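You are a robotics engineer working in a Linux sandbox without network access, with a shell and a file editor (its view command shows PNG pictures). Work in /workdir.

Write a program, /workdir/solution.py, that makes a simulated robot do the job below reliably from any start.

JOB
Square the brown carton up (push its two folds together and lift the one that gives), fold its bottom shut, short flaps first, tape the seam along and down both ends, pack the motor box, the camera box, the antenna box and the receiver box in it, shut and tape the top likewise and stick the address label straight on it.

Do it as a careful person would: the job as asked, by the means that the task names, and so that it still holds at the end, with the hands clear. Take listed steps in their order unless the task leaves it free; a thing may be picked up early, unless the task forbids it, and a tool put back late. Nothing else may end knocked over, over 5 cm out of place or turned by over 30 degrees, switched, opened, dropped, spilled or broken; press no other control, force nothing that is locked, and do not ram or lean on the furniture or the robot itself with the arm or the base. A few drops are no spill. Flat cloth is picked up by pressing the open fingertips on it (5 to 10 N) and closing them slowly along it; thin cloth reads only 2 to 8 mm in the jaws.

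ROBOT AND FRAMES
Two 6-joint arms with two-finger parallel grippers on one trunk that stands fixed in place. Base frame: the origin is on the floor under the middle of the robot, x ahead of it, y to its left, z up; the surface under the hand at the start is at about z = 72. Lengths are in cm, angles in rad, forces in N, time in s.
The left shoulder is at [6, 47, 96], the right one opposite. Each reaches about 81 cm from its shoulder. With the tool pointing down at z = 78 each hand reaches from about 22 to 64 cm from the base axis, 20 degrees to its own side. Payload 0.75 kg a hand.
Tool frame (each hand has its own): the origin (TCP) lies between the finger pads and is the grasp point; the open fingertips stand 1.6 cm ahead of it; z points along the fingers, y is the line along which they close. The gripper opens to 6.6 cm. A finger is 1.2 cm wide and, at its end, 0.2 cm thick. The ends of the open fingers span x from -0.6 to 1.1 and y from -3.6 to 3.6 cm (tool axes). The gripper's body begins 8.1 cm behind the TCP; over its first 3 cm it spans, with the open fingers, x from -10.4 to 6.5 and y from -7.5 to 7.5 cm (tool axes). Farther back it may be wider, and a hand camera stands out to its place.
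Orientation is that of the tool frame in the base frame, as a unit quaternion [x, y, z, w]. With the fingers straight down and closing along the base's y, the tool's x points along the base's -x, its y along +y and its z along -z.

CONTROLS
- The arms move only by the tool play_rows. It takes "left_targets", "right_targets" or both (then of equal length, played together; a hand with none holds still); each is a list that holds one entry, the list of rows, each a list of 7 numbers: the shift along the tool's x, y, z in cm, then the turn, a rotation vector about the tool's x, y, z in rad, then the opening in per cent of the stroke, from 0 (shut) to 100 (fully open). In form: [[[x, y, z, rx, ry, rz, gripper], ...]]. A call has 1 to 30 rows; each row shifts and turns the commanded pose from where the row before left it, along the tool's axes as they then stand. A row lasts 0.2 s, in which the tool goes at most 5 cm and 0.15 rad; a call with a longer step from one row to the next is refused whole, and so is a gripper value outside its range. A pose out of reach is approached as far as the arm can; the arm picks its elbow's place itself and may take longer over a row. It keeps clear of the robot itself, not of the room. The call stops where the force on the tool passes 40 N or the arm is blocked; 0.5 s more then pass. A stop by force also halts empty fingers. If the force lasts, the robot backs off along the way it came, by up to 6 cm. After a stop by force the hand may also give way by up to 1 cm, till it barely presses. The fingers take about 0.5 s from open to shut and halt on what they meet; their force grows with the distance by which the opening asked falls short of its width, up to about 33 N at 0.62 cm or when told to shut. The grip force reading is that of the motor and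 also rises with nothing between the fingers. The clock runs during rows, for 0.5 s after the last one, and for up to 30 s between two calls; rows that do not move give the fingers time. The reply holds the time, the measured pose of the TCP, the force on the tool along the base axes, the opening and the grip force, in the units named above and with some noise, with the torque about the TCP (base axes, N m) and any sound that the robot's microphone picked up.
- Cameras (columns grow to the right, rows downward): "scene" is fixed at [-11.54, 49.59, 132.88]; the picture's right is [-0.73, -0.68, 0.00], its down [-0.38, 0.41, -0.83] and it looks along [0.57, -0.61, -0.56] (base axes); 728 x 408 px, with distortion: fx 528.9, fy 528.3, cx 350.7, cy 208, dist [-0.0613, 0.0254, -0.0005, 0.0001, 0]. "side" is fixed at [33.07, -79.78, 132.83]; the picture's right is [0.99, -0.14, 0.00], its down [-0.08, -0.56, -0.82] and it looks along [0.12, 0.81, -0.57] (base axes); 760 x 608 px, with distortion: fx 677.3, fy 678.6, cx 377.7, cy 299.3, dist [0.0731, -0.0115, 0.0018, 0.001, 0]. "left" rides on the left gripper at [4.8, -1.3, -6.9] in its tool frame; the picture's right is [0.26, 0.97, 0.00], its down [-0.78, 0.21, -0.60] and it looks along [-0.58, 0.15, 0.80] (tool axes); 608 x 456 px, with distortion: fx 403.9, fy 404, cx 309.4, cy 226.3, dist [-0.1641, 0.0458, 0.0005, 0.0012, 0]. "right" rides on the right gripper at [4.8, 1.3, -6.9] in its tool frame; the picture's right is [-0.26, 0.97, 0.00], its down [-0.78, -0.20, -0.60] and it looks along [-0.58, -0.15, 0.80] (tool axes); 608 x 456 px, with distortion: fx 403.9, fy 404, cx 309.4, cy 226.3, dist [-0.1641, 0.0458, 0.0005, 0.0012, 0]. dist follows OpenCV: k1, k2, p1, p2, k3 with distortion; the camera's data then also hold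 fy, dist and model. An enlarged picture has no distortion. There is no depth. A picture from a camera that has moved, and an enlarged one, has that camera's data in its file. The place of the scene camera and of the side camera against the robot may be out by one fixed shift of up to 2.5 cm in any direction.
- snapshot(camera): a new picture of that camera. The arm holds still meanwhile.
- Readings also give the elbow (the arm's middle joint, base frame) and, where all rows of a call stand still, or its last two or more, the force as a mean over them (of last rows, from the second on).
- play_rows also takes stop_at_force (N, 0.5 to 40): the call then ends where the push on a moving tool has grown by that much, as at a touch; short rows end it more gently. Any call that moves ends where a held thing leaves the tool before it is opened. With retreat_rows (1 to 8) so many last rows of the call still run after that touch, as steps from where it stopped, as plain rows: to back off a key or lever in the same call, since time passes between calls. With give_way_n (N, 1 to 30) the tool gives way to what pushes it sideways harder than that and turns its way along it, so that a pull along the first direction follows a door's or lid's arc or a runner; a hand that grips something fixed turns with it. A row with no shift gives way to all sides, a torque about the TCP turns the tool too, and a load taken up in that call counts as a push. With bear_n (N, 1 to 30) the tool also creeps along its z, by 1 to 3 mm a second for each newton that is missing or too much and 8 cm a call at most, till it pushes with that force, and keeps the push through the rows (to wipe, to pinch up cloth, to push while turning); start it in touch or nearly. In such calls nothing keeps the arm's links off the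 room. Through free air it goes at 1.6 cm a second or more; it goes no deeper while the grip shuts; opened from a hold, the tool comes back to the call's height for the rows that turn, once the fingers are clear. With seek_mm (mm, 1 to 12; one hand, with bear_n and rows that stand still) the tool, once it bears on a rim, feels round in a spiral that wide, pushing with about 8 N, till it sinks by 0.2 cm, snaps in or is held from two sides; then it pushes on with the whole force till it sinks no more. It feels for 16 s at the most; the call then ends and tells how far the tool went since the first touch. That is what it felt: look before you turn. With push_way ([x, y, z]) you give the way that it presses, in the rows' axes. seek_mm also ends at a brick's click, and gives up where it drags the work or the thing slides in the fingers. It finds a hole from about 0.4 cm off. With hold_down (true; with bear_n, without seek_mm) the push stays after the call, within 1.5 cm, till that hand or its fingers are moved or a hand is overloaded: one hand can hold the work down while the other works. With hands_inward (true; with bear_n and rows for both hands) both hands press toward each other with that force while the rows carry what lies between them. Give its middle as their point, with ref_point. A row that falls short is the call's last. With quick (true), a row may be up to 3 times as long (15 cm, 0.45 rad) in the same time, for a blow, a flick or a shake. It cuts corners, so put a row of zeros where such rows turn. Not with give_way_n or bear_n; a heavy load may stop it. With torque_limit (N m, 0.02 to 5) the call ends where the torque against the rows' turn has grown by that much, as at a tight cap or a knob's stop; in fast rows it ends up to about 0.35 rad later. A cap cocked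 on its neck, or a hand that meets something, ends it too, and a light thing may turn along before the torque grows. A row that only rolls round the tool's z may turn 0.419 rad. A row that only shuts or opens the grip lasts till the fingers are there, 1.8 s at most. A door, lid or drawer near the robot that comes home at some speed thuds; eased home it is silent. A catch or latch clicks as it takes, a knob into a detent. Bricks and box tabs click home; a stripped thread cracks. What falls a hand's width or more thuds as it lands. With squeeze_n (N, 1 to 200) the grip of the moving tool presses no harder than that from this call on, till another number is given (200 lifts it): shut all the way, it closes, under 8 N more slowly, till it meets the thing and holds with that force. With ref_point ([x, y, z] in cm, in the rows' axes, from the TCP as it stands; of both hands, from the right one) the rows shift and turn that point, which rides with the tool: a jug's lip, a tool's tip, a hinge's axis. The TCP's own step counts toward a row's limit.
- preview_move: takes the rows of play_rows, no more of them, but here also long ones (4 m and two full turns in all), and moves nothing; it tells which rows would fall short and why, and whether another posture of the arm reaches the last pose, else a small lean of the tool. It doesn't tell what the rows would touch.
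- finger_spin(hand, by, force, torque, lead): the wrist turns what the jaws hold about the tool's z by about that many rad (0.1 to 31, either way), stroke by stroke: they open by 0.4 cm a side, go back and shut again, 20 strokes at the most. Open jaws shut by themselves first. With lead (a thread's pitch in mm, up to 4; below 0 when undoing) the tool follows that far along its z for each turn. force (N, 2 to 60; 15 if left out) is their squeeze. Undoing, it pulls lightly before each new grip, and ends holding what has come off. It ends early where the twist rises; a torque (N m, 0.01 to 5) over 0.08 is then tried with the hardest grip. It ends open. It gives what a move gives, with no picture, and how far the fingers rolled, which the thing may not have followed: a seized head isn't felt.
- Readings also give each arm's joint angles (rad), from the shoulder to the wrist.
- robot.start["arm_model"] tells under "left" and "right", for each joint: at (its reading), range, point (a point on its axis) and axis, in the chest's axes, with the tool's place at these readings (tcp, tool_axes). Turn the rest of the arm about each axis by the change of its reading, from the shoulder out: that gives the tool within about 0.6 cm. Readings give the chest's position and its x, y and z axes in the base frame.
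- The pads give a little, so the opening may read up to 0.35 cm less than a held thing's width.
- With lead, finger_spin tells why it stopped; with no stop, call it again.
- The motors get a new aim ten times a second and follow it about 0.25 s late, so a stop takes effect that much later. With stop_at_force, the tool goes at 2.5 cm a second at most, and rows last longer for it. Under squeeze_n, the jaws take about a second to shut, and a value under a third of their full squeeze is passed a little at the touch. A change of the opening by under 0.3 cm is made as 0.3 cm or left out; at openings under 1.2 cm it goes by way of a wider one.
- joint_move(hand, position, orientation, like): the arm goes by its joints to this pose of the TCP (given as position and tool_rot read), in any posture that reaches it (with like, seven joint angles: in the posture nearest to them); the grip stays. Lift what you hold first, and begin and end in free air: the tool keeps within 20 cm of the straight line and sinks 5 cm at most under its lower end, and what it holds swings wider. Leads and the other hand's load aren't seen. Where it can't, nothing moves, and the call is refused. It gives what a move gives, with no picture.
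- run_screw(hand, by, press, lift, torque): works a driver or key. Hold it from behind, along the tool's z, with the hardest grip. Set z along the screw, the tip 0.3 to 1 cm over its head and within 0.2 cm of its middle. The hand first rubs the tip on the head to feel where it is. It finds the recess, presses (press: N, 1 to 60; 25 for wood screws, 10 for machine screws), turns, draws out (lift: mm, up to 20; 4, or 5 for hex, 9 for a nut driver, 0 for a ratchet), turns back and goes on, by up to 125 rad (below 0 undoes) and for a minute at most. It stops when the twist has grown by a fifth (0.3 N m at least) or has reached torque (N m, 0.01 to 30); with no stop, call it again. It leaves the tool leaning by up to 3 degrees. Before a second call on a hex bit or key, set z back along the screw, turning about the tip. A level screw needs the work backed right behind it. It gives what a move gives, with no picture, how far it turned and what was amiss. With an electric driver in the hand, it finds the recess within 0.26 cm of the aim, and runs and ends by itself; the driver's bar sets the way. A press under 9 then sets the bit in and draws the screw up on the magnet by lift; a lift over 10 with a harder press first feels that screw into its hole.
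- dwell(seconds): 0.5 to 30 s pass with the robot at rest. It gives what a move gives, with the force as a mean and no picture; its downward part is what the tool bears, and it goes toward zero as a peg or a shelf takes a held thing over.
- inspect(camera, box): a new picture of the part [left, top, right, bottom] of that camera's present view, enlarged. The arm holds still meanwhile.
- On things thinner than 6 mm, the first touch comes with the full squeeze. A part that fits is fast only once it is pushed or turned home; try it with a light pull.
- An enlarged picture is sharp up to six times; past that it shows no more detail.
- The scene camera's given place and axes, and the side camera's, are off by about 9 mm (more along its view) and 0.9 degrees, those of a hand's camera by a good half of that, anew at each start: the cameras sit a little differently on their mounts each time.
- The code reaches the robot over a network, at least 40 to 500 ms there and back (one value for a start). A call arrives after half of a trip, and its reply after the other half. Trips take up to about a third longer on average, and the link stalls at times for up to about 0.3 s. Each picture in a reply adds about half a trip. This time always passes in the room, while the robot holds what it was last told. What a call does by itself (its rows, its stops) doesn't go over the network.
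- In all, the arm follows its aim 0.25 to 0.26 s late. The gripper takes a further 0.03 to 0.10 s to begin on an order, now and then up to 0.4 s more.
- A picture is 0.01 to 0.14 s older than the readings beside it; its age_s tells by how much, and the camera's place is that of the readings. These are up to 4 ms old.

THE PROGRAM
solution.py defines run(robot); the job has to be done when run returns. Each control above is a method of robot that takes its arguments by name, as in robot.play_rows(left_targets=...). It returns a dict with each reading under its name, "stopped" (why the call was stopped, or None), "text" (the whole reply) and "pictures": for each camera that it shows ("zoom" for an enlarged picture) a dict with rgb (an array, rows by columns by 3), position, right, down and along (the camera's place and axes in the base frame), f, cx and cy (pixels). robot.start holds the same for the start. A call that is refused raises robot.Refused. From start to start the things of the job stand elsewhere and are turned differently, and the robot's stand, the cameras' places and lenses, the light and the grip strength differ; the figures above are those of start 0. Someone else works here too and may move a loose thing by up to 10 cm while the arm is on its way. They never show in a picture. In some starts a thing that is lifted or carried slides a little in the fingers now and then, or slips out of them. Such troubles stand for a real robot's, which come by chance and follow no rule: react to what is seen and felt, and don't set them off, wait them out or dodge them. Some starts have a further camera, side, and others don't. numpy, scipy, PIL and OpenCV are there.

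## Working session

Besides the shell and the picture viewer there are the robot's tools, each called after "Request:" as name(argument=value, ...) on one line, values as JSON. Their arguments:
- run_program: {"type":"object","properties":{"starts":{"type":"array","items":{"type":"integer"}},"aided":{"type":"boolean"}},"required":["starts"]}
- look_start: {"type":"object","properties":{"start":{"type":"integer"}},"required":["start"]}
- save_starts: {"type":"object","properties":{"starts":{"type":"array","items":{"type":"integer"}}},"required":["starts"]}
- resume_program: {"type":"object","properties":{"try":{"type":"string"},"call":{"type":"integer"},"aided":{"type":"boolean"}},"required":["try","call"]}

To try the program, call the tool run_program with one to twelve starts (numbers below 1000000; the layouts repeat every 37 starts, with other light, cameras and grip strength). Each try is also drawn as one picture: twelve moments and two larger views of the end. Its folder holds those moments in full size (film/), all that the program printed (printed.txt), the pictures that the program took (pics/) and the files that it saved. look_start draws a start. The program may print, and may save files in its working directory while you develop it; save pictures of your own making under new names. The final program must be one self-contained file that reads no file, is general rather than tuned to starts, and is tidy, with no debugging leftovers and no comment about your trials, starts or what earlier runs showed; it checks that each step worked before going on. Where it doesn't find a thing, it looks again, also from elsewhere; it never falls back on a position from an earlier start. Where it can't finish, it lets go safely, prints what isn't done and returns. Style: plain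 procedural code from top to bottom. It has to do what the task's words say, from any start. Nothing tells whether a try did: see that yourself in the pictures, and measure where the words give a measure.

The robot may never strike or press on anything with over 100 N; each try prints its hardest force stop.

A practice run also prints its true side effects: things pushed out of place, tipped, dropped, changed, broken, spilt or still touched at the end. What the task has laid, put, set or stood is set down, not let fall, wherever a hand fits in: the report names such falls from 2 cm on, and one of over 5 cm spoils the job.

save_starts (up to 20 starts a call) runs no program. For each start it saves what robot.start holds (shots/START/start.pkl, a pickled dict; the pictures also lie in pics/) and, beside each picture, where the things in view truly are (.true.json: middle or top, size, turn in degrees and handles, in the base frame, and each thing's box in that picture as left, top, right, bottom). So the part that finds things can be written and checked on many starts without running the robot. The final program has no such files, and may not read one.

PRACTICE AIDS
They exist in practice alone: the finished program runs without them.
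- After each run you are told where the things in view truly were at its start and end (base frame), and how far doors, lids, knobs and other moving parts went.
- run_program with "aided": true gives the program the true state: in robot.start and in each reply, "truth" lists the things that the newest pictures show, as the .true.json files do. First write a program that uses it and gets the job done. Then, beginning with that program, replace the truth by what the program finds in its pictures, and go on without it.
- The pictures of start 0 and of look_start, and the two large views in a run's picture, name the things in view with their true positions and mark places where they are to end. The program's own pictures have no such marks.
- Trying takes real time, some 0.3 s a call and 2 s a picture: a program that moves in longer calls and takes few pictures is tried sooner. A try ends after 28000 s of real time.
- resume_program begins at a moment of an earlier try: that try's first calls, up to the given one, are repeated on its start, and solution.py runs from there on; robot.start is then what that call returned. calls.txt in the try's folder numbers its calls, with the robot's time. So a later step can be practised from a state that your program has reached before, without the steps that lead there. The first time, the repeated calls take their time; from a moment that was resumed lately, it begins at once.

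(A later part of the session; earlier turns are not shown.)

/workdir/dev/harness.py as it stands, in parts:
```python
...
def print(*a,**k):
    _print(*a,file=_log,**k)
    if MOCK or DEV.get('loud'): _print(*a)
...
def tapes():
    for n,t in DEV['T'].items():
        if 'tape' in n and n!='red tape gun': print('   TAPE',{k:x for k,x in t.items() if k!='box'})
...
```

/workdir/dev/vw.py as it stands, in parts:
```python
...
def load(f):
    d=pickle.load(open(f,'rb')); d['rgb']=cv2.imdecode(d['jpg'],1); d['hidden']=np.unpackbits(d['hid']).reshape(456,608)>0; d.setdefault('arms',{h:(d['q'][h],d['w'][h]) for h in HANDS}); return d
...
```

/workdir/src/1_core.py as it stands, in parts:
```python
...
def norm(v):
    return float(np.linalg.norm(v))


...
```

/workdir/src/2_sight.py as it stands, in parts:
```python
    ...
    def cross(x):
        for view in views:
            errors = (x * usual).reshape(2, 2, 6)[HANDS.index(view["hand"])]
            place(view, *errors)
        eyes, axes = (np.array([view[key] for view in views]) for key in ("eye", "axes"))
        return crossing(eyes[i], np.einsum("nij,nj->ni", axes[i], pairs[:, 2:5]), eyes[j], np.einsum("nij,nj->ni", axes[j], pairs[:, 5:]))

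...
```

```bash
cd /workdir && cat > dev/ends.py <<'E'
import sys,glob,cv2,numpy as np
ims=[]
for d in sorted(glob.glob(f'/workdir/runs/{sys.argv[1]}_start*')):
    f=cv2.imread(d+'/film.png'); h=f.shape[0]
    a=f[600:1000]
    a=cv2.resize(a,None,fx=0.5,fy=0.5,interpolation=cv2.INTER_AREA); cv2.putText(a,d.split('start')[1],(4,18),0,0.6,(0,255,255),2); ims.append(a)
while len(ims)%2: ims.append(ims[0]*0)
H=max(i.shape[0] for i in ims); ims=[np.pad(i,((0,H-i.shape[0]),(0,0),(0,0))) for i in ims]
cv2.imwrite('/workdir/dev/ends.png',np.vstack([np.hstack(ims[i:i+2]) for i in range(0,len(ims),2)]))
E
python3 dev/ends.py 139; cat src/9_tape.py
```

```text
# ---------------------------------------------------------------- taping

GRASP, NOSE, ROLLER = vec(-7.7, -1.6, -1.0), vec(15.4, -1.6, -2.4), vec(14.4, -5.05, 0)
HANDLE = np.vstack([point + 0.5 * (CIRCLE * cos(slope) + Z * sin(slope)) for slope in (-90, -45, 0, 45, 90)
                    for point in corners(block((-8.55, -1.6, 0), np.eye(3), (11.6, 1.1, 2.4)))]
                   + [corners(block((-2.2, -1.6, 0), np.eye(3), (0.5, 3.2, 4)))])


def locate_gun():
    middle, seen = JOB["gun"][0], []

    def find(views, radius):
        seen.extend(views)
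        return find_gun(seen, middle, 1.2 * radius)

    locate("tape gun", find, ["right"], middle, 36)
    return seen


def gun_arc(place, angle=0, tilt=0, slide=0):
    """The hand on the handle, with the fingers tilted toward the gun's nose, while the gun stands on that at an angle.

    While it is still low, a gun that lies far away slides to where the arm can stand it upright.
    """
    origin, yaw, up = place
    axes = turn(Z, yaw)
    nose = origin + axes @ (NOSE * (1, up, 1))
    outward = (nose - shoulder("right")) * (1, 1, 0)
    nose = nose - (heading(yaw) if heading(yaw) @ unit(outward) > 0.5 else unit(outward)) * min(angle / 28, 1) * max(0, norm(outward) - 53)
    return nose + axes @ turn(Y, angle) @ (GRASP - slide * X - NOSE), axes @ turn(Y, -tilt) @ frame(-Z, up * Y)


def hung_gun(swivel, slide, depth):
    """The gun's origin and axes in the tool's axes; at a swivel of 0 it is in line with the fingers."""
    axes = turn(Y, swivel) @ np.column_stack([Z, Y, -X])
    return depth * X - axes @ (GRASP - slide * X), axes


def note_gun(*hung):
    origin, axes = hung_gun(*hung)
    load = np.vstack([middle + skin(-half, half, 2) @ axes.T for middle, _, half in gun_parts(origin, axes)])
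    ARM["right"].update(load=load, holds=("gun",), point=origin + axes @ ROLLER)
    JOB["hung"] = hung


def take_gun():
    """Take the gun by its handle and lift it in a light grip, so that it swivels till it hangs from the fingers."""
    views = locate_gun()
    tip, tool = gun_arc(JOB["gun"])
    if clearance("right", [(tip + rise * Z, tool) for rise in (0, 3, 7)], 4.5, ("gun",)) < -1:
        raise Trouble("the right hand cannot get at the tape gun")
    reach({"right": at(tip + 7 * Z, tool, 4.5)})
    close = picture("right")
    place, _ = fit_gun(views + [close], *JOB["gun"])
    total, count = agreement([close], gun_layers(*gun_frame(*place))[:1])
    print('   close %.2f %d' % (total / (count + 1), count), place[0] - JOB["gun"][0], place[1] - JOB["gun"][1])
    if total < 0 or norm(place[0] - JOB["gun"][0]) > 2:
        raise Trouble("the tape gun is no longer where it was")
    set_gun(place)
    tip, tool = gun_arc(JOB["gun"])
    go("right", tip + 3.5 * Z, tool)
    settle("right")
    go("right", tip, speed=1.2)
    squeeze("right", 8)
    check_gun()
    note_gun(1, 0.5, 1.1)
    WORLD.pop("gun", None)
    move(*[{"right": at(*gun_arc(JOB["gun"], angle, angle / 7))} for angle in range(10, 91, 10)], speed=1.5)
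    shift("right", 0.8 * Z)
    squeeze("right", 200)
    shift("right", 4 * Z - 3 * heading(JOB["gun"][1]), speed=1.5)
    check_gun()


def measure_gun():
    """See by the outline of its handle how the gun hangs between the fingers."""
    check_gun()
    view, (tip, tool) = picture("right"), pose("right")
    view["hidden"][:] = False
    red = (tint(view, "red") > 0.3) & (np.linalg.norm((shade(view) - ARM["right"]["white"])[..., :2], axis=-1) > 0.4)
    count, patches, stats, _ = cv2.connectedComponentsWithStats(cv2.erode(red.astype(np.uint8), None))
    if count < 2:
        raise Trouble("the tape gun's handle is not to be seen")
    patch = cv2.dilate((patches == 1 + stats[1:, cv2.CC_STAT_AREA].argmax()).astype(np.uint8), None)
    view["handle"] = cv2.fillConvexPoly(np.full(red.shape, -1, np.float32), cv2.convexHull(cv2.findNonZero(patch)), 1)

    def model(swivel, slide, depth, aside):
        origin, axes = hung_gun(swivel, slide, depth)
        return [("handle", [tip + (origin + aside * Y + HANDLE @ axes.T) @ tool.T])]

    (swivel, slide, depth, _), quality = fit([view], model, (*JOB["hung"], 0), (2, 0.4, 0.3, 0.2))
    print('   hung', vec(swivel, slide, depth, quality))
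    if quality < 0.7 or not -11 < swivel < 14:
        raise Trouble("the tape gun does not hang as it should")
    note_gun(swivel, slide + 0.6, depth)


def check_gun():
    if not 1.5 < width("right") < 3:
        raise Trouble("the right hand does not hold the tape gun")


def lay_gun_down():
    """Stand the gun on its nose where it came from and lower its handle."""
    home, (swivel, slide, _) = JOB["gun home"], JOB["hung"]
    arc = [gun_arc(home, 58 * share, (32 + swivel) * share, slide) for share in np.linspace(1, 0, 7)]
    reach({"right": at(arc[0][0] + 6 * Z, arc[0][1])})
    move(*[{"right": at(*target)} for target in arc], speed=1.3)
    release("right", 4.5)
    shift("right", 8 * Z)
    set_gun(home)


def put_gun_back():
    """Lay the gun down; where it has slipped from the hand, pick it up first."""
    if not ARM["right"]["holds"] and JOB["gun"] is not JOB["gun home"]:
        take_gun()
    if ARM["right"]["holds"]:
        lay_gun_down()


def roller_pose(point, u, lean):
    """The right hand's pose that puts the middle of the roller at a point, with the gun leaning along u."""
    axes = turn(np.cross(Z, u), lean) @ np.column_stack([-Z, -u, np.cross(Z, u)])
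    tool = axes @ hung_gun(*JOB["hung"])[1].T
    return point - tool @ ARM["right"]["point"], tool


def run_tape(top, u):
    """Roll tape from the middle of the seam over the right end, down it and up again to press it on, and cut it off."""
    def roller(along, rise, lean, push=NONE):
        across = np.interp(rise, (-1.8, 0.6), (-0.7, 0)) * np.cross(Z, u)
        return {"right": at(*roller_pose(top + along * u + across + rise * Z, u, lean), push=push)}

    reach(roller(24, 5, 10))
    measure_gun()
    move(roller(6, 5, 25), roller(-2, 3, 25))
    settle("right")
    for _ in range(4):
        move(*[roller(-2, 0.6, 25, -4 * Z)] * 2, speed=0.5); see('down')
        (tip, tool), (swivel, slide, depth) = pose("right"), JOB["hung"]
        sunk = 1.2 - (tip + tool @ ARM["right"]["point"] - top)[2]
        note_gun(swivel, slide - sunk / cos(25), depth)
        print('   sunk %.2f' % sunk)
        if sunk < 0.85:
            break
    else:
        raise Trouble("the roller does not come down on the carton")
    move(roller(-2, 1.2, 25, -7 * Z))
    move(roller(9, 1.2, 33, -7 * Z), speed=0.8); see('edge')
    move(roller(10.8, 1, 42, -6 * Z), roller(11, 0.6, 62, -4 * Z), speed=0.8, swing=0.06); see('leant')
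    move(roller(14.3, 0, 62, -2 * Z), roller(14, -1.8, 62), speed=0.8); see('over')
    move(roller(12.5, -2.8, 62, -3 * u), {**roller(11.5, -2.8, 62, -7 * u), "left": at(push=3 * u - 20 * Z)}, speed=0.4); see('w2')
    move(roller(11.5, -5, 62, -7 * u), speed=0.4); see('tab')
    move(roller(11.5, 1, 62, -7 * u), speed=0.4); see('up')
    move(roller(13.8, 0.6, 62), {**roller(13.6, -2.5, 62), "left": at(push=-16 * Z)}, roller(12, -5.6, 62, -4 * u), speed=0.7); see('again')
    move(*[roller(12.5 + out, -5.6, lean, -3 * u) for out, lean in ((0, 62), (0, 50), (0.05, 40), (0.5, 30))], speed=1.2, swing=0.06)
    move(roller(22, -5.6, 30), speed=0.8); see('off')
    move(roller(22, 3, 20))


def shows_tape(top, u, view):
    """Whether the right half of the seam and the end below it differ in colour from the card on both sides."""
    v, colours = np.cross(Z, u), shade(view)[..., :2]
    colours[view["hidden"][::2, ::2]] = np.nan
    for middle, way in [(top + along * u, u) for along in (0, 5, 9)] + [(top + LENGTH / 2 * u - down * Z, 0.5 * Z) for down in (1.6, 3.4)]:
        patch = middle + np.stack(np.meshgrid(*[np.linspace(-1, 1, 7)] * 2), -1) @ (way, v)
        pixels = [(project(view, patch + across * v) / 2).astype(np.float32) for across in (0, -5.3, 5.3)]
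        strip, *sides = (np.median(cv2.remap(colours, where, None, cv2.INTER_NEAREST, borderValue=(np.nan,) * 2), axis=(0, 1)) for where in pixels)
        contrasts = [norm(strip - side) for side in sides if np.isfinite(strip - side).all()]
        print('   contrast', np.round(contrasts, 2))
        if min(contrasts, default=0) < 0.045:
            return False
    return (view["eye"] - top) @ u > LENGTH / 2 + 6


def tape_half():
    """Tape the right half of the seam and down the right end."""
    if "gun" not in WORLD:
        locate_gun()
    middle, u = centre_carton(*FLAPS)
    top = middle + 5.5 * Z
    hold_flaps(top, u)
    take_gun()
    run_tape(top, u)
    lift_off("left", 5 * Z)
    attempt(put_gun_back)
    locate("tape", lambda views, _: shows_tape(top, u, views[0]), ["right"], top + 6 * u, 34, u)
```

View /workdir/dev/ends.png

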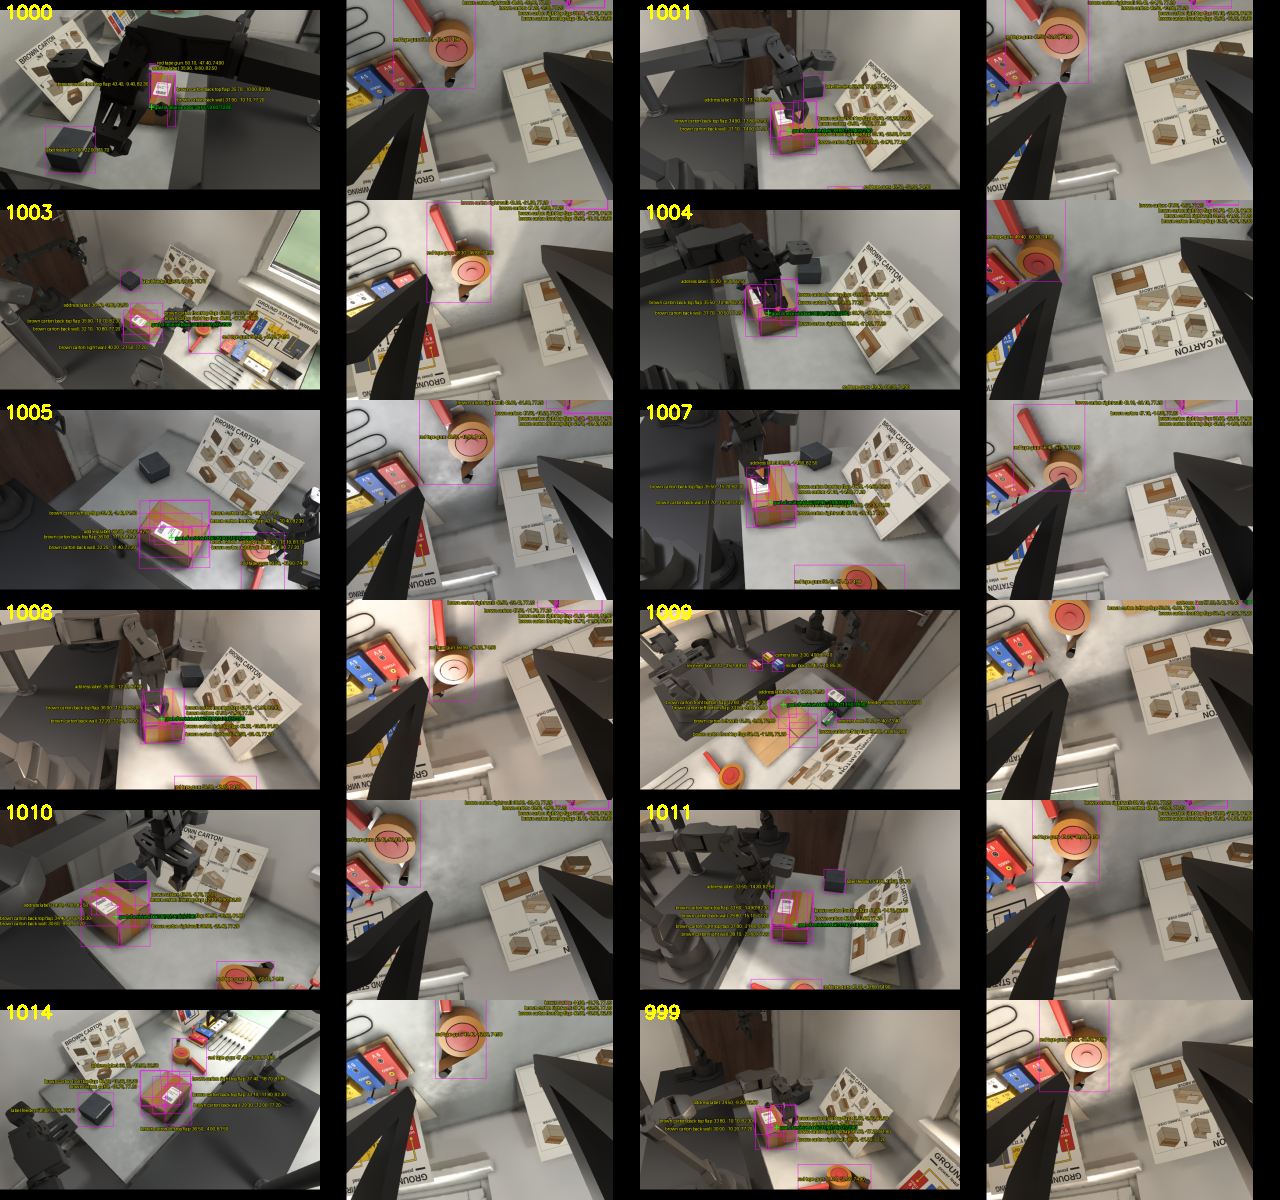

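```bash
cd /workdir && ls runs/139_start1003/pics | grep png | tr '\n' ' '; cat runs/139_start1003/pics/$(ls runs/139_start1003/pics | grep json | tail -1); cat dev/tq; cat src/9b_label.py
```

```text
000_left.png 000_right.png 000_scene.png 000_side.png 002_left.png 003_right.png 006_left.png 007_right.png 009_left.png 010_right.png 013_left.png 014_right.png 016_left.png 017_right.png 020_left.png 021_right.png 025_left.png 026_right.png 029_left.png 030_right.png 033_left.png 037_left.png 052_left.png 056_left.png 071_left.png 075_left.png 090_left.png 092_left.png 110_left.png 111_right.png 122_left.png 123_right.png 126_right.png 144_left.png 145_right.png 158_left.png 159_right.png 172_left.png 173_right.png 175_left.png 176_right.png 187_left.png 188_right.png 198_left.png 199_right.png 208_left.png 209_right.png 211_left.png 212_right.png 218_right.png 220_right.png 231_right.png 256_right.png 258_left.png 259_right.png 275_left.png 276_right.png 288_left.png 289_right.png 297_right.png 299_right.png 311_right.png 337_right.png 339_left.png 340_right.png 352_left.png 353_right.png 366_left.png 367_right.png 369_left.png 370_right.png 378_left.png 379_right.png 381_right.png 383_right.png 400_right.png 403_left.png 404_right.png 406_left.png 407_right.png 409_right.png 412_right.png 426_right.png 429_left.png 430_right.png 432_right.png 434_right.png 449_right.png 453_left.png 454_right.png 456_right.png 458_right.png 475_right.png 479_left.png 480_right.png 491_left.png 492_right.png 502_left.png 503_right.png 511_left.png 512_right.png 514_left.png 515_right.png 520_right.png 522_right.png 531_right.png 555_right.png 557_left.png 558_right.png 575_left.png 576_right.png 588_left.png 589_right.png 597_right.png 599_right.png 608_right.png 633_right.png 635_left.png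 636_right.png 638_left.png 649_right.png 658_right.png 672_right.png 674_left.png 675_right.png 696_left.png 697_right.png {"position": [36.24, -38.11, 112.4], "right": [-0.1062, 0.7115, 0.6946], "down": [0.9763, -0.0579, 0.2086], "along": [0.1887, 0.7003, -0.6885], "f": 403.9, "cx": 309.4, "cy": 226.3, "fy": 404.0, "dist": [-0.1641, 0.0458, 0.0005, 0.0012, 0], "model": "radial", "age_s": 0.115}#!/usr/bin/env python3
import sys,re,glob
for pat in sys.argv[1:]:
  for f in sorted(glob.glob(f'/workdir/runs/{pat}*/log.txt')):
    out=[];cur=None;nc=0
    for l in open(f):
        l=l.strip()
        if l.startswith('CHECKPOINT'): step=l.split()[1]
        if l.startswith('hung'): cur=[f.split('/')[3].replace('_start','/'),step[-1]]; out.append(cur); nc=0; continue
        if cur is None: continue
        m=re.match(r'(down|edge|leant|over|w2|tab|up|again|off) t=.*uvz \[(.*?)\].*off model \[(.*?)\]',l)
        if m and m[1] in('leant','over','w2','tab','up','again'):
            u,v,z=m[2].split(); cur.append('%s %4s,%4s'%(m[1][:2],u,z))
            if m[1]=='up': cur.append('v%4s off(%s)'%(v,' '.join(m[3].split())))
        m=re.match(r'contrast \[(.*?)\]',l)
        if m:
            nc+=1
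            if nc in(4,5): cur.append('%.2f'%min(map(float,m[1].split() or [0])))
        if l.startswith('CHECKPOINT'): cur=None
    for o in out:
        if len(o)>3: print(' '.join(o))


# ---------------------------------------------------------------- the label

def label_pose(middle, yaw, pitch, skew, roll, back=0.0):
    """The left hand's pinch on the near end of a label, which slopes away from it by `pitch`."""
    tool = turn(Z, yaw) @ turn(Y, pitch) @ turn(Z, skew) @ frame(X, roll * Z)
    return middle - 3.3 * heading(yaw) - back * unit(tool[:, 2] * (1, 1, 0)), tool


def label_place(side):
    """Where the leaflet shows the label: in the middle of one of the top's long flaps."""
    middle, axes = carton_frame(JOB["carton"])
    return middle + axes @ vec(0, 3.6 * side, TOP)


def best_pinch():
    """The roomiest way to take the label and lay it on: (merit, pitch at the feeder, side of the seam, pitch there, skew, roll)."""
    options = []
    for skew, roll in itertools.product((0, -20, 20, -40, 40, -60, 60), (1, -1)):
        def taking(pitch):
            poses = [label_pose(JOB["label"][0] + rise * Z, JOB["label"][1], pitch, skew, roll, back) for back, rise in ((0, 0), (3, 0), (4, 6))]
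            return min(clearance("left", poses, 2.6, ("label", "feeder")), clearance("left", poses[1:], 2.6, ("label",)), 2) - 0.03 * pitch

        def laying(way):
            poses = [label_pose(label_place(way[0]) + rise * Z, JOB["carton"]["yaw"], way[1], skew, roll, back) for back, rise in ((0, 2), (4, 2), (0, 8))]
            return min(clearance("left", poses, 0, ()), 1.2) - 0.02 * way[1]

        pitch, way = max((13, 22, 32), key=taking), max(itertools.product((-1, 1), (25, 35, 45)), key=laying)
        options.append((taking(pitch) + laying(way) - 0.015 * abs(skew), pitch, *way, skew, roll))
    print('   pinch', max(options))
    return max(options)


def push_carton_aside():
    """Push the shut carton a little to the right, away from the feeder."""
    middle, u = carton_frame(JOB["carton"])[0], heading(JOB["carton"]["yaw"])
    tip, tool = clamp_pose("left", middle + 3 * Z, u, 0, 10, 2.5)
    reach({"left": at(tip + 5 * Z, tool, OPEN)})
    move({"left": at(tip)}, {"left": at(tip + 7 * u, push=3 * u)}, {"left": at(tip + 4 * u, push=NONE)}, speed=1.2)
    shift("left", 5 * Z - u)
    set_carton(x=middle[0] + 4.5 * u[0], y=middle[1] + 4.5 * u[1])


def take_label():
    """Pinch the end of the label that stands out of the feeder and peel it off."""
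    def hold(back, rise=0.0):
        return label_pose(JOB["label"][0] + rise * Z, JOB["label"][1], pitch, *pinch[2:], back)

    for pushes_left in (2, 1, 0):
        locate_carton()
        place = JOB["label"][0]
        locate("label", lambda views, radius: find_label(views, place, radius, 0.8), ["left"], place, 30)
        merit, pitch, *pinch = best_pinch()
        if merit > 1.6 or not pushes_left:
            break
        push_carton_aside()
    reach({"left": at(*hold(4, 6), 2.6)})
    go("left", *hold(3))
    settle("left")
    go("left", *hold(0), speed=0.7)
    settle("left")
    grip("left", 0, 4)
    shift("left", 6 * Z - 4 * heading(JOB["label"][1]), speed=0.7)
    WORLD.pop("label", None)
    ARM["left"]["load"] = skin((-1.5, -3, -4), (7.5, 3, 0), 2) @ turn(Z, JOB["label"][1]).T @ aim("left")[1]
    JOB["pinch"] = pinch
    shift("left", 4 * Z); lab('taken')


def find_laid_label(slope, views, radius):
    """Find the label on the carton, and by what angle it is askew; its left end is raised by a slope."""
    def sheet(x, y, yaw):
        return corners(block((x, y, TABLE + HEIGHT + CARD + 4.5 * sin(slope)), turn(Z, yaw) @ turn(Y, slope), (9, 6, 0.05)))

    patch = sheet(*label_place(JOB["pinch"][0])[:2], JOB["carton"]["yaw"])
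    if not busy("left") and not find_carton((), [{**view, "hidden": view["hidden"] | cover(view, [patch], 10)} for view in views], radius):
        return False
    place, yaw, top = label_place(JOB["pinch"][0]), JOB["carton"]["yaw"], corners(WORLD["carton"][0])[1::2]
    found, _ = fit(views, lambda *x: [("white", [sheet(*x)]), ("brown", [top])], (*place[:2], yaw), (1, 1, 6))
    total, count = agreement(views, [("white", [sheet(*found)])])
    JOB["laid"] = vec(*found[:2], place[2]), found[2] - yaw
    print('   laid', JOB['laid'][0] - place, JOB['laid'][1], total / (count + 100))
    return total > 0.2 * (count + 100) and norm(JOB["laid"][0] - place) < 3.5


def sees_laid_label(slope):
    try:
        locate("label", partial(find_laid_label, slope), [hand for hand in HANDS if not busy(hand)], label_place(JOB["pinch"][0]), 40, -Y)
    except Trouble:
        return False
    return True


def dab(before, point):
    """Hop from one point of the label to the next with the right hand's fingertips, and press there."""
    hovers = [{"right": at(place + 1.5 * Z, push=NONE)} for place in (before, point)]
    move(*hovers, *[{"right": at(point, push=-12 * Z)}] * 3, speed=1)


def press_label(points, opening):
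    """Press the label down at one point after another, and stay on the last."""
    u = heading(JOB["carton"]["yaw"])
    reach({"right": at(points[0] + 5 * Z, frame(-u * sin(14) - Z * cos(14), np.cross(Z, u)), opening)})
    go("right", points[0] + 1.5 * Z)
    settle("right")
    for before, point in zip(points[:1] + points, points):
        dab(before, point)


def lay_label():
    """Lay the label on the top and straighten it; the right hand holds it down while the left one comes off its glue."""
    def hold(rise, back=0.0):
        return label_pose(place + rise * Z, yaw, *pinch, back)

    _, u = locate_carton()
    side, *pinch = JOB["pinch"]
    place, yaw = label_place(side), bearing(u)
    reach({"left": at(*hold(8))})
    ARM["left"]["load"] = np.zeros((1, 3))
    for tries_left in (2, 1, 0):
        go("left", *hold(5.4))
        settle("left")
        go("left", *hold(1.4), speed=0.7); lab('down')
        laid, askew = JOB["laid"] if sees_laid_label(12) else (label_place(side), 0)
        if (abs(askew) < 4 and norm(laid - label_place(side)) < 1.4) or not tries_left:
            break
        shift("left", 4 * Z, speed=1)
        place, yaw = place + label_place(side) - laid, yaw - askew
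    press_label([laid + 3.2 * u, laid + 0.6 * u], 0); lab('pressed')
    release("left", 0.8)
    go("left", *hold(1.6, 4), speed=0.5)
    shift("left", 8 * Z - 7 * u)
    dab(laid + 0.6 * u, laid - 3.2 * u)
    lift_off("right", 5 * Z); lab('free')


def stick_label():
    """Bring the label onto the carton, press all of it down, and see that it lies straight."""
    if not busy("left") and not ("pinch" in JOB and sees_laid_label(0)):
        take_label()
    if busy("left"):
        lay_label()
    if not sees_laid_label(0):
        raise Trouble("the label is not on the carton")
    laid, way = JOB["laid"][0], heading(JOB["carton"]["yaw"] + JOB["laid"][1])
    for opening, end in ((0, 3), (3.6, -3.4)):
        press_label([laid + along * way for along in (end, 0, -end)], opening)
        lift_off("right", 5 * Z)
    lab('end')
    if not sees_laid_label(0) or abs(JOB["laid"][1]) > 10:
        raise Trouble("the label does not lie straight on the carton")
```

```bash
cd /workdir && cat > dev/tapes.py <<'E'
import sys,glob,cv2,json,numpy as np
rows=[]
for d in sorted(glob.glob(f'/workdir/runs/{sys.argv[1]}_start*')):
    if len(sys.argv)>2 and d.split('start')[1] not in sys.argv[2:]: continue
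    fs=sorted(glob.glob(d+'/pics/*.png'),key=lambda f:int(f.split('/')[-1].split('_')[0])); ims=[]
    n=[int(f.split('/')[-1].split('_')[0]) for f in fs]; prev=False
    for i,f in enumerate(fs):
        if i<3 or 'right' not in f: prev=False; continue
        j=json.load(open(f[:-3]+'json'))
        alone=not(i+1<len(fs) and n[i+1]==n[i]+1) and n[i-1]!=n[i]-1
        good=alone and j['along'][1]>0.45 and j['position'][1]<-25 and j['position'][2]>100 and ((n[i]-n[i-1]>=19 and 'right' in fs[i-1]) or prev)
        prev=good
        if good:
            im=cv2.imread(f); R=np.array([j['right'],j['down'],j['along']]); pos=np.array(j['position'])
            gaze=np.array(j['along'])
            im=cv2.resize(im,(256,192),interpolation=cv2.INTER_AREA); cv2.putText(im,d.split('start')[1]+' '+str(n[i]),(4,14),0,0.5,(0,255,255),1); ims.append(im)
    if ims: rows.append(ims)
N=max(map(len,rows)); N=min(N,6)
cv2.imwrite('/workdir/dev/tapes.png',np.vstack([np.hstack((r+[r[0]*0]*N)[:N] if len(r)<=N else r[:2]+r[-(N-2):]) for r in rows])); print([len(r) for r in rows])
E
python3 dev/tapes.py 139 999 1000 1001 1003 1004 1005
```

```text
[4, 5, 4, 4, 4, 4]
```

View /workdir/dev/tapes.png

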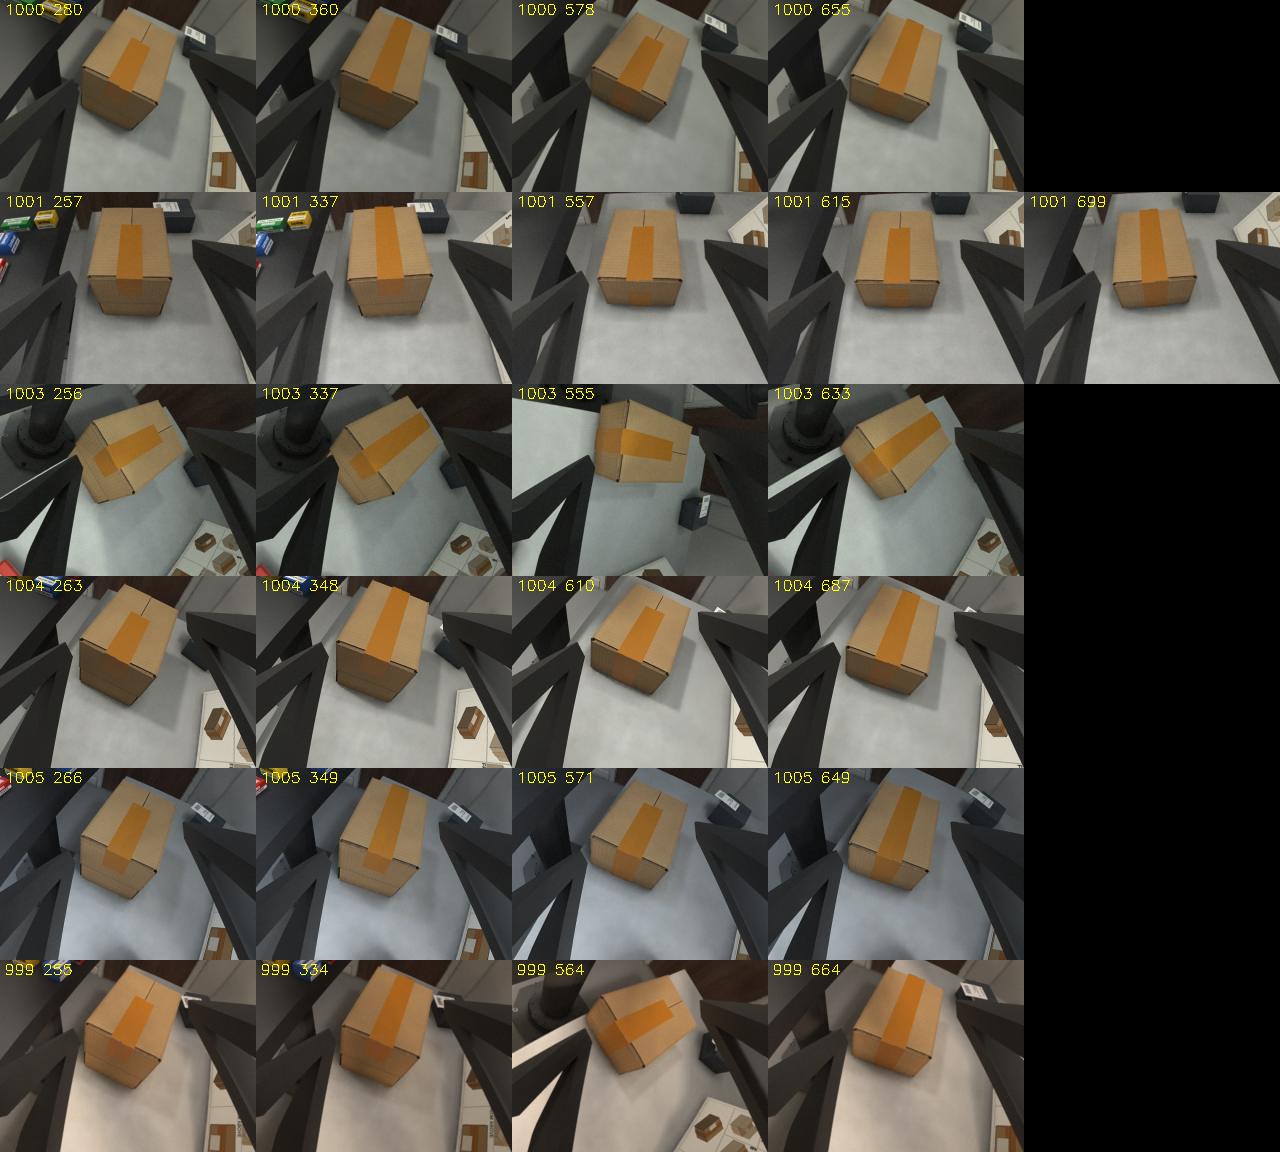

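```bash
cd /workdir && python3 dev/tapes.py 139 1007 1008 1010 1011 1014 && python3 - <<'E'
import cv2,numpy as np,glob
t=cv2.imread('/workdir/dev/tapes.png')
fs=[f for f in sorted(glob.glob('/workdir/runs/139_start1001/pics/*.png')) if 550<int(f.split('/')[-1][:3])<620]; print([f.split('/')[-1] for f in fs])
ims=[cv2.imread('/workdir/runs/139_start1001/pics/%d_right.png'%n)[20:300,170:450] for n in(557,615)]
ims=np.hstack([cv2.resize(i,(512,512),interpolation=cv2.INTER_CUBIC) for i in ims])
cv2.imwrite('/workdir/dev/tapes.png',np.vstack([t[:,:1024],ims]))
E
```

```text
[4, 4, 4, 4, 4]
['557_right.png', '559_right.png', '561_right.png', '563_right.png', '569_left.png', '570_right.png', '578_right.png', '580_right.png', '592_right.png', '615_right.png', '617_right.png']
```

View /workdir/dev/tapes.png

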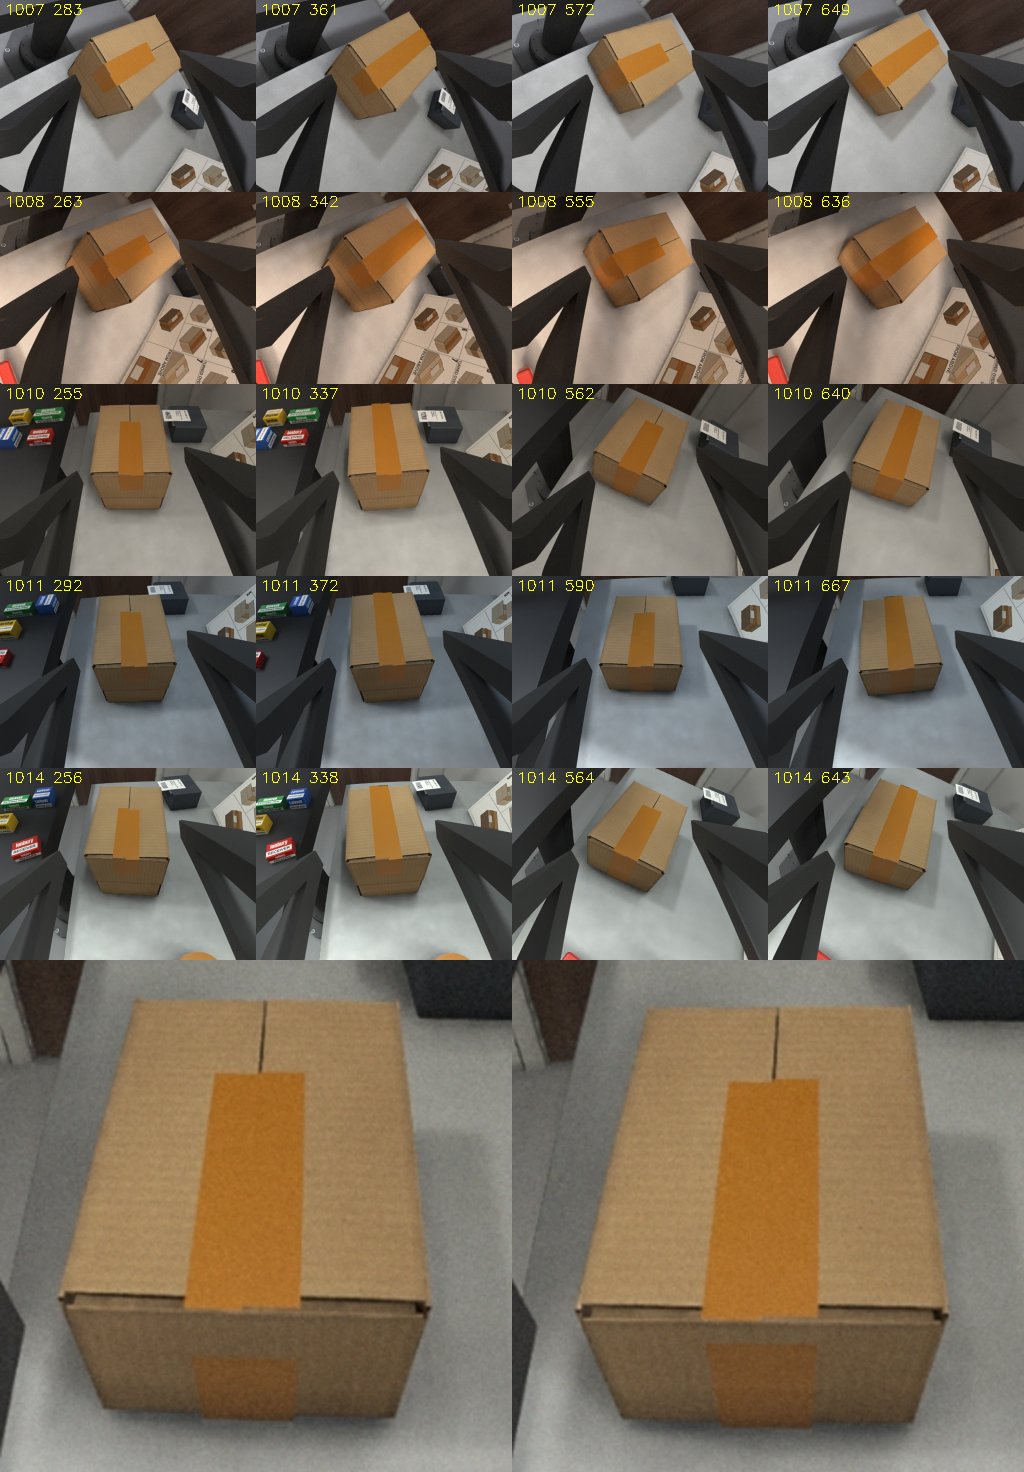

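```bash
cd /workdir && cat > dev/tabs.py <<'E'
import sys,glob,cv2,json,numpy as np
rows=[]
for d in sorted(glob.glob(f'/workdir/runs/{sys.argv[1]}_start*')):
    if len(sys.argv)>2 and d.split('start')[1] not in sys.argv[2:]: continue
    fs=sorted(glob.glob(d+'/pics/*.png'),key=lambda f:int(f.split('/')[-1].split('_')[0])); ims=[]
    n=[int(f.split('/')[-1].split('_')[0]) for f in fs]
    for i,f in enumerate(fs):
        if i<3 or 'right' not in f: continue
        j=json.load(open(f[:-3]+'json'))
        alone=not(i+1<len(fs) and n[i+1]==n[i]+1) and n[i-1]!=n[i]-1
        if alone and j['along'][1]>0.45 and j['position'][1]<-25 and j['position'][2]>100 and n[i]-n[i-1]>=19 and 'right' in fs[i-1]:
            im=cv2.imread(f); R=np.array([j['right'],j['down'],j['along']]); pos=np.array(j['position'])
            K=np.array([[j['f'],0,j['cx']],[0,j['fy'],j['cy']],[0,0,1]]); im=cv2.undistort(im,K,np.array(j['dist'],float))
            sight=R.T@np.linalg.solve(K,[330,150,1.]); sight/=np.linalg.norm(sight)
            # virtual upright camera
            hsv=cv2.cvtColor(cv2.GaussianBlur(im,(0,0),1.5),cv2.COLOR_BGR2HSV); m=((hsv[...,0]>6)&(hsv[...,0]<24)&(hsv[...,1]>np.percentile(hsv[40:260,200:430,1],88))).astype(np.uint8); m[300:]=0; m[:,:130]=0; m[:,500:]=0
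            c,l,st,_=cv2.connectedComponentsWithStats(cv2.erode(m,None)); k=1+st[1:,4].argmax(); ys,xs=np.nonzero(l==k)
            rays=R.T@np.linalg.solve(K,np.vstack([xs,ys,xs*0+1.])); rays/=np.linalg.norm(rays,axis=0)
            z=rays[:,np.argsort(rays[2])[:max(20,len(xs)//8)]].mean(1); z/=np.linalg.norm(z); x=np.cross(z,[0,0,1]); x/=np.linalg.norm(x); V=np.array([x,np.cross(z,x),z])
            K2=np.array([[400,0,80],[0,640,75],[0,0,1]]); H=K2@V@R.T@np.linalg.inv(K)
            im=cv2.warpPerspective(im,H,(160,170),flags=cv2.INTER_CUBIC); im=np.clip(im*(150/np.percentile(im[...,2],60)),0,255).astype(np.uint8)
            cv2.putText(im,d.split('start')[1]+' '+str(n[i]),(2,12),0,0.4,(255,255,255),1); ims.append(im)
    rows+=ims+[np.zeros((170,160,3),np.uint8)]*(-len(ims)%4)
rows+=[rows[0]*0]*(-len(rows)%8)
cv2.imwrite('/workdir/dev/tabs.png',np.vstack([np.hstack(rows[i:i+8]) for i in range(0,len(rows),8)]))
E
python3 dev/tabs.py 139
```

```text
(no output)
```

View /workdir/dev/tabs.png

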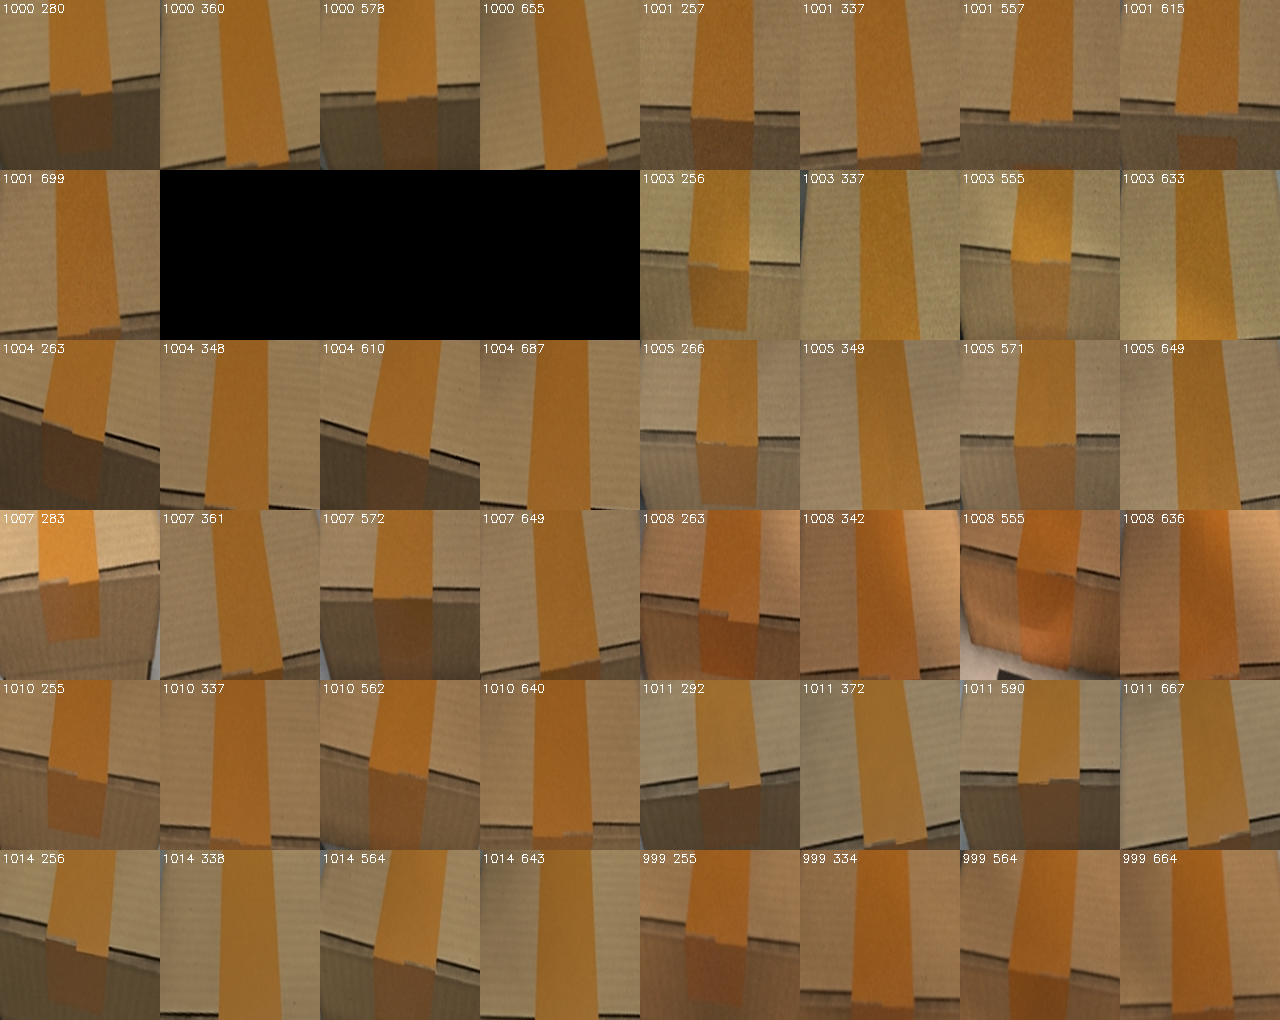

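```bash
cd /workdir && python3 - <<'E'
s=open('dev/tabs.py').read()
s=s.replace("(hsv[...,1]>np.percentile(hsv[40:260,200:430,1],88))","(hsv[...,1]>0.84*np.percentile(hsv[40:260,200:430,1],98))")
s=s.replace("[:max(20,len(xs)//8)]].mean(1); z/=np.linalg.norm(z);","[:max(20,len(xs)//20)]].mean(1); z/=np.linalg.norm(z);")
s=s.replace("[[400,0,80],[0,640,75],[0,0,1]]","[[380,0,80],[0,520,70],[0,0,1]]")
s=s.replace("rows+=ims+[np.zeros((170,160,3),np.uint8)]*(-len(ims)%4)","rows+=ims")
open('dev/tabs.py','w').write(s)
E
python3 dev/tabs.py 139
```

```text
(no output)
```

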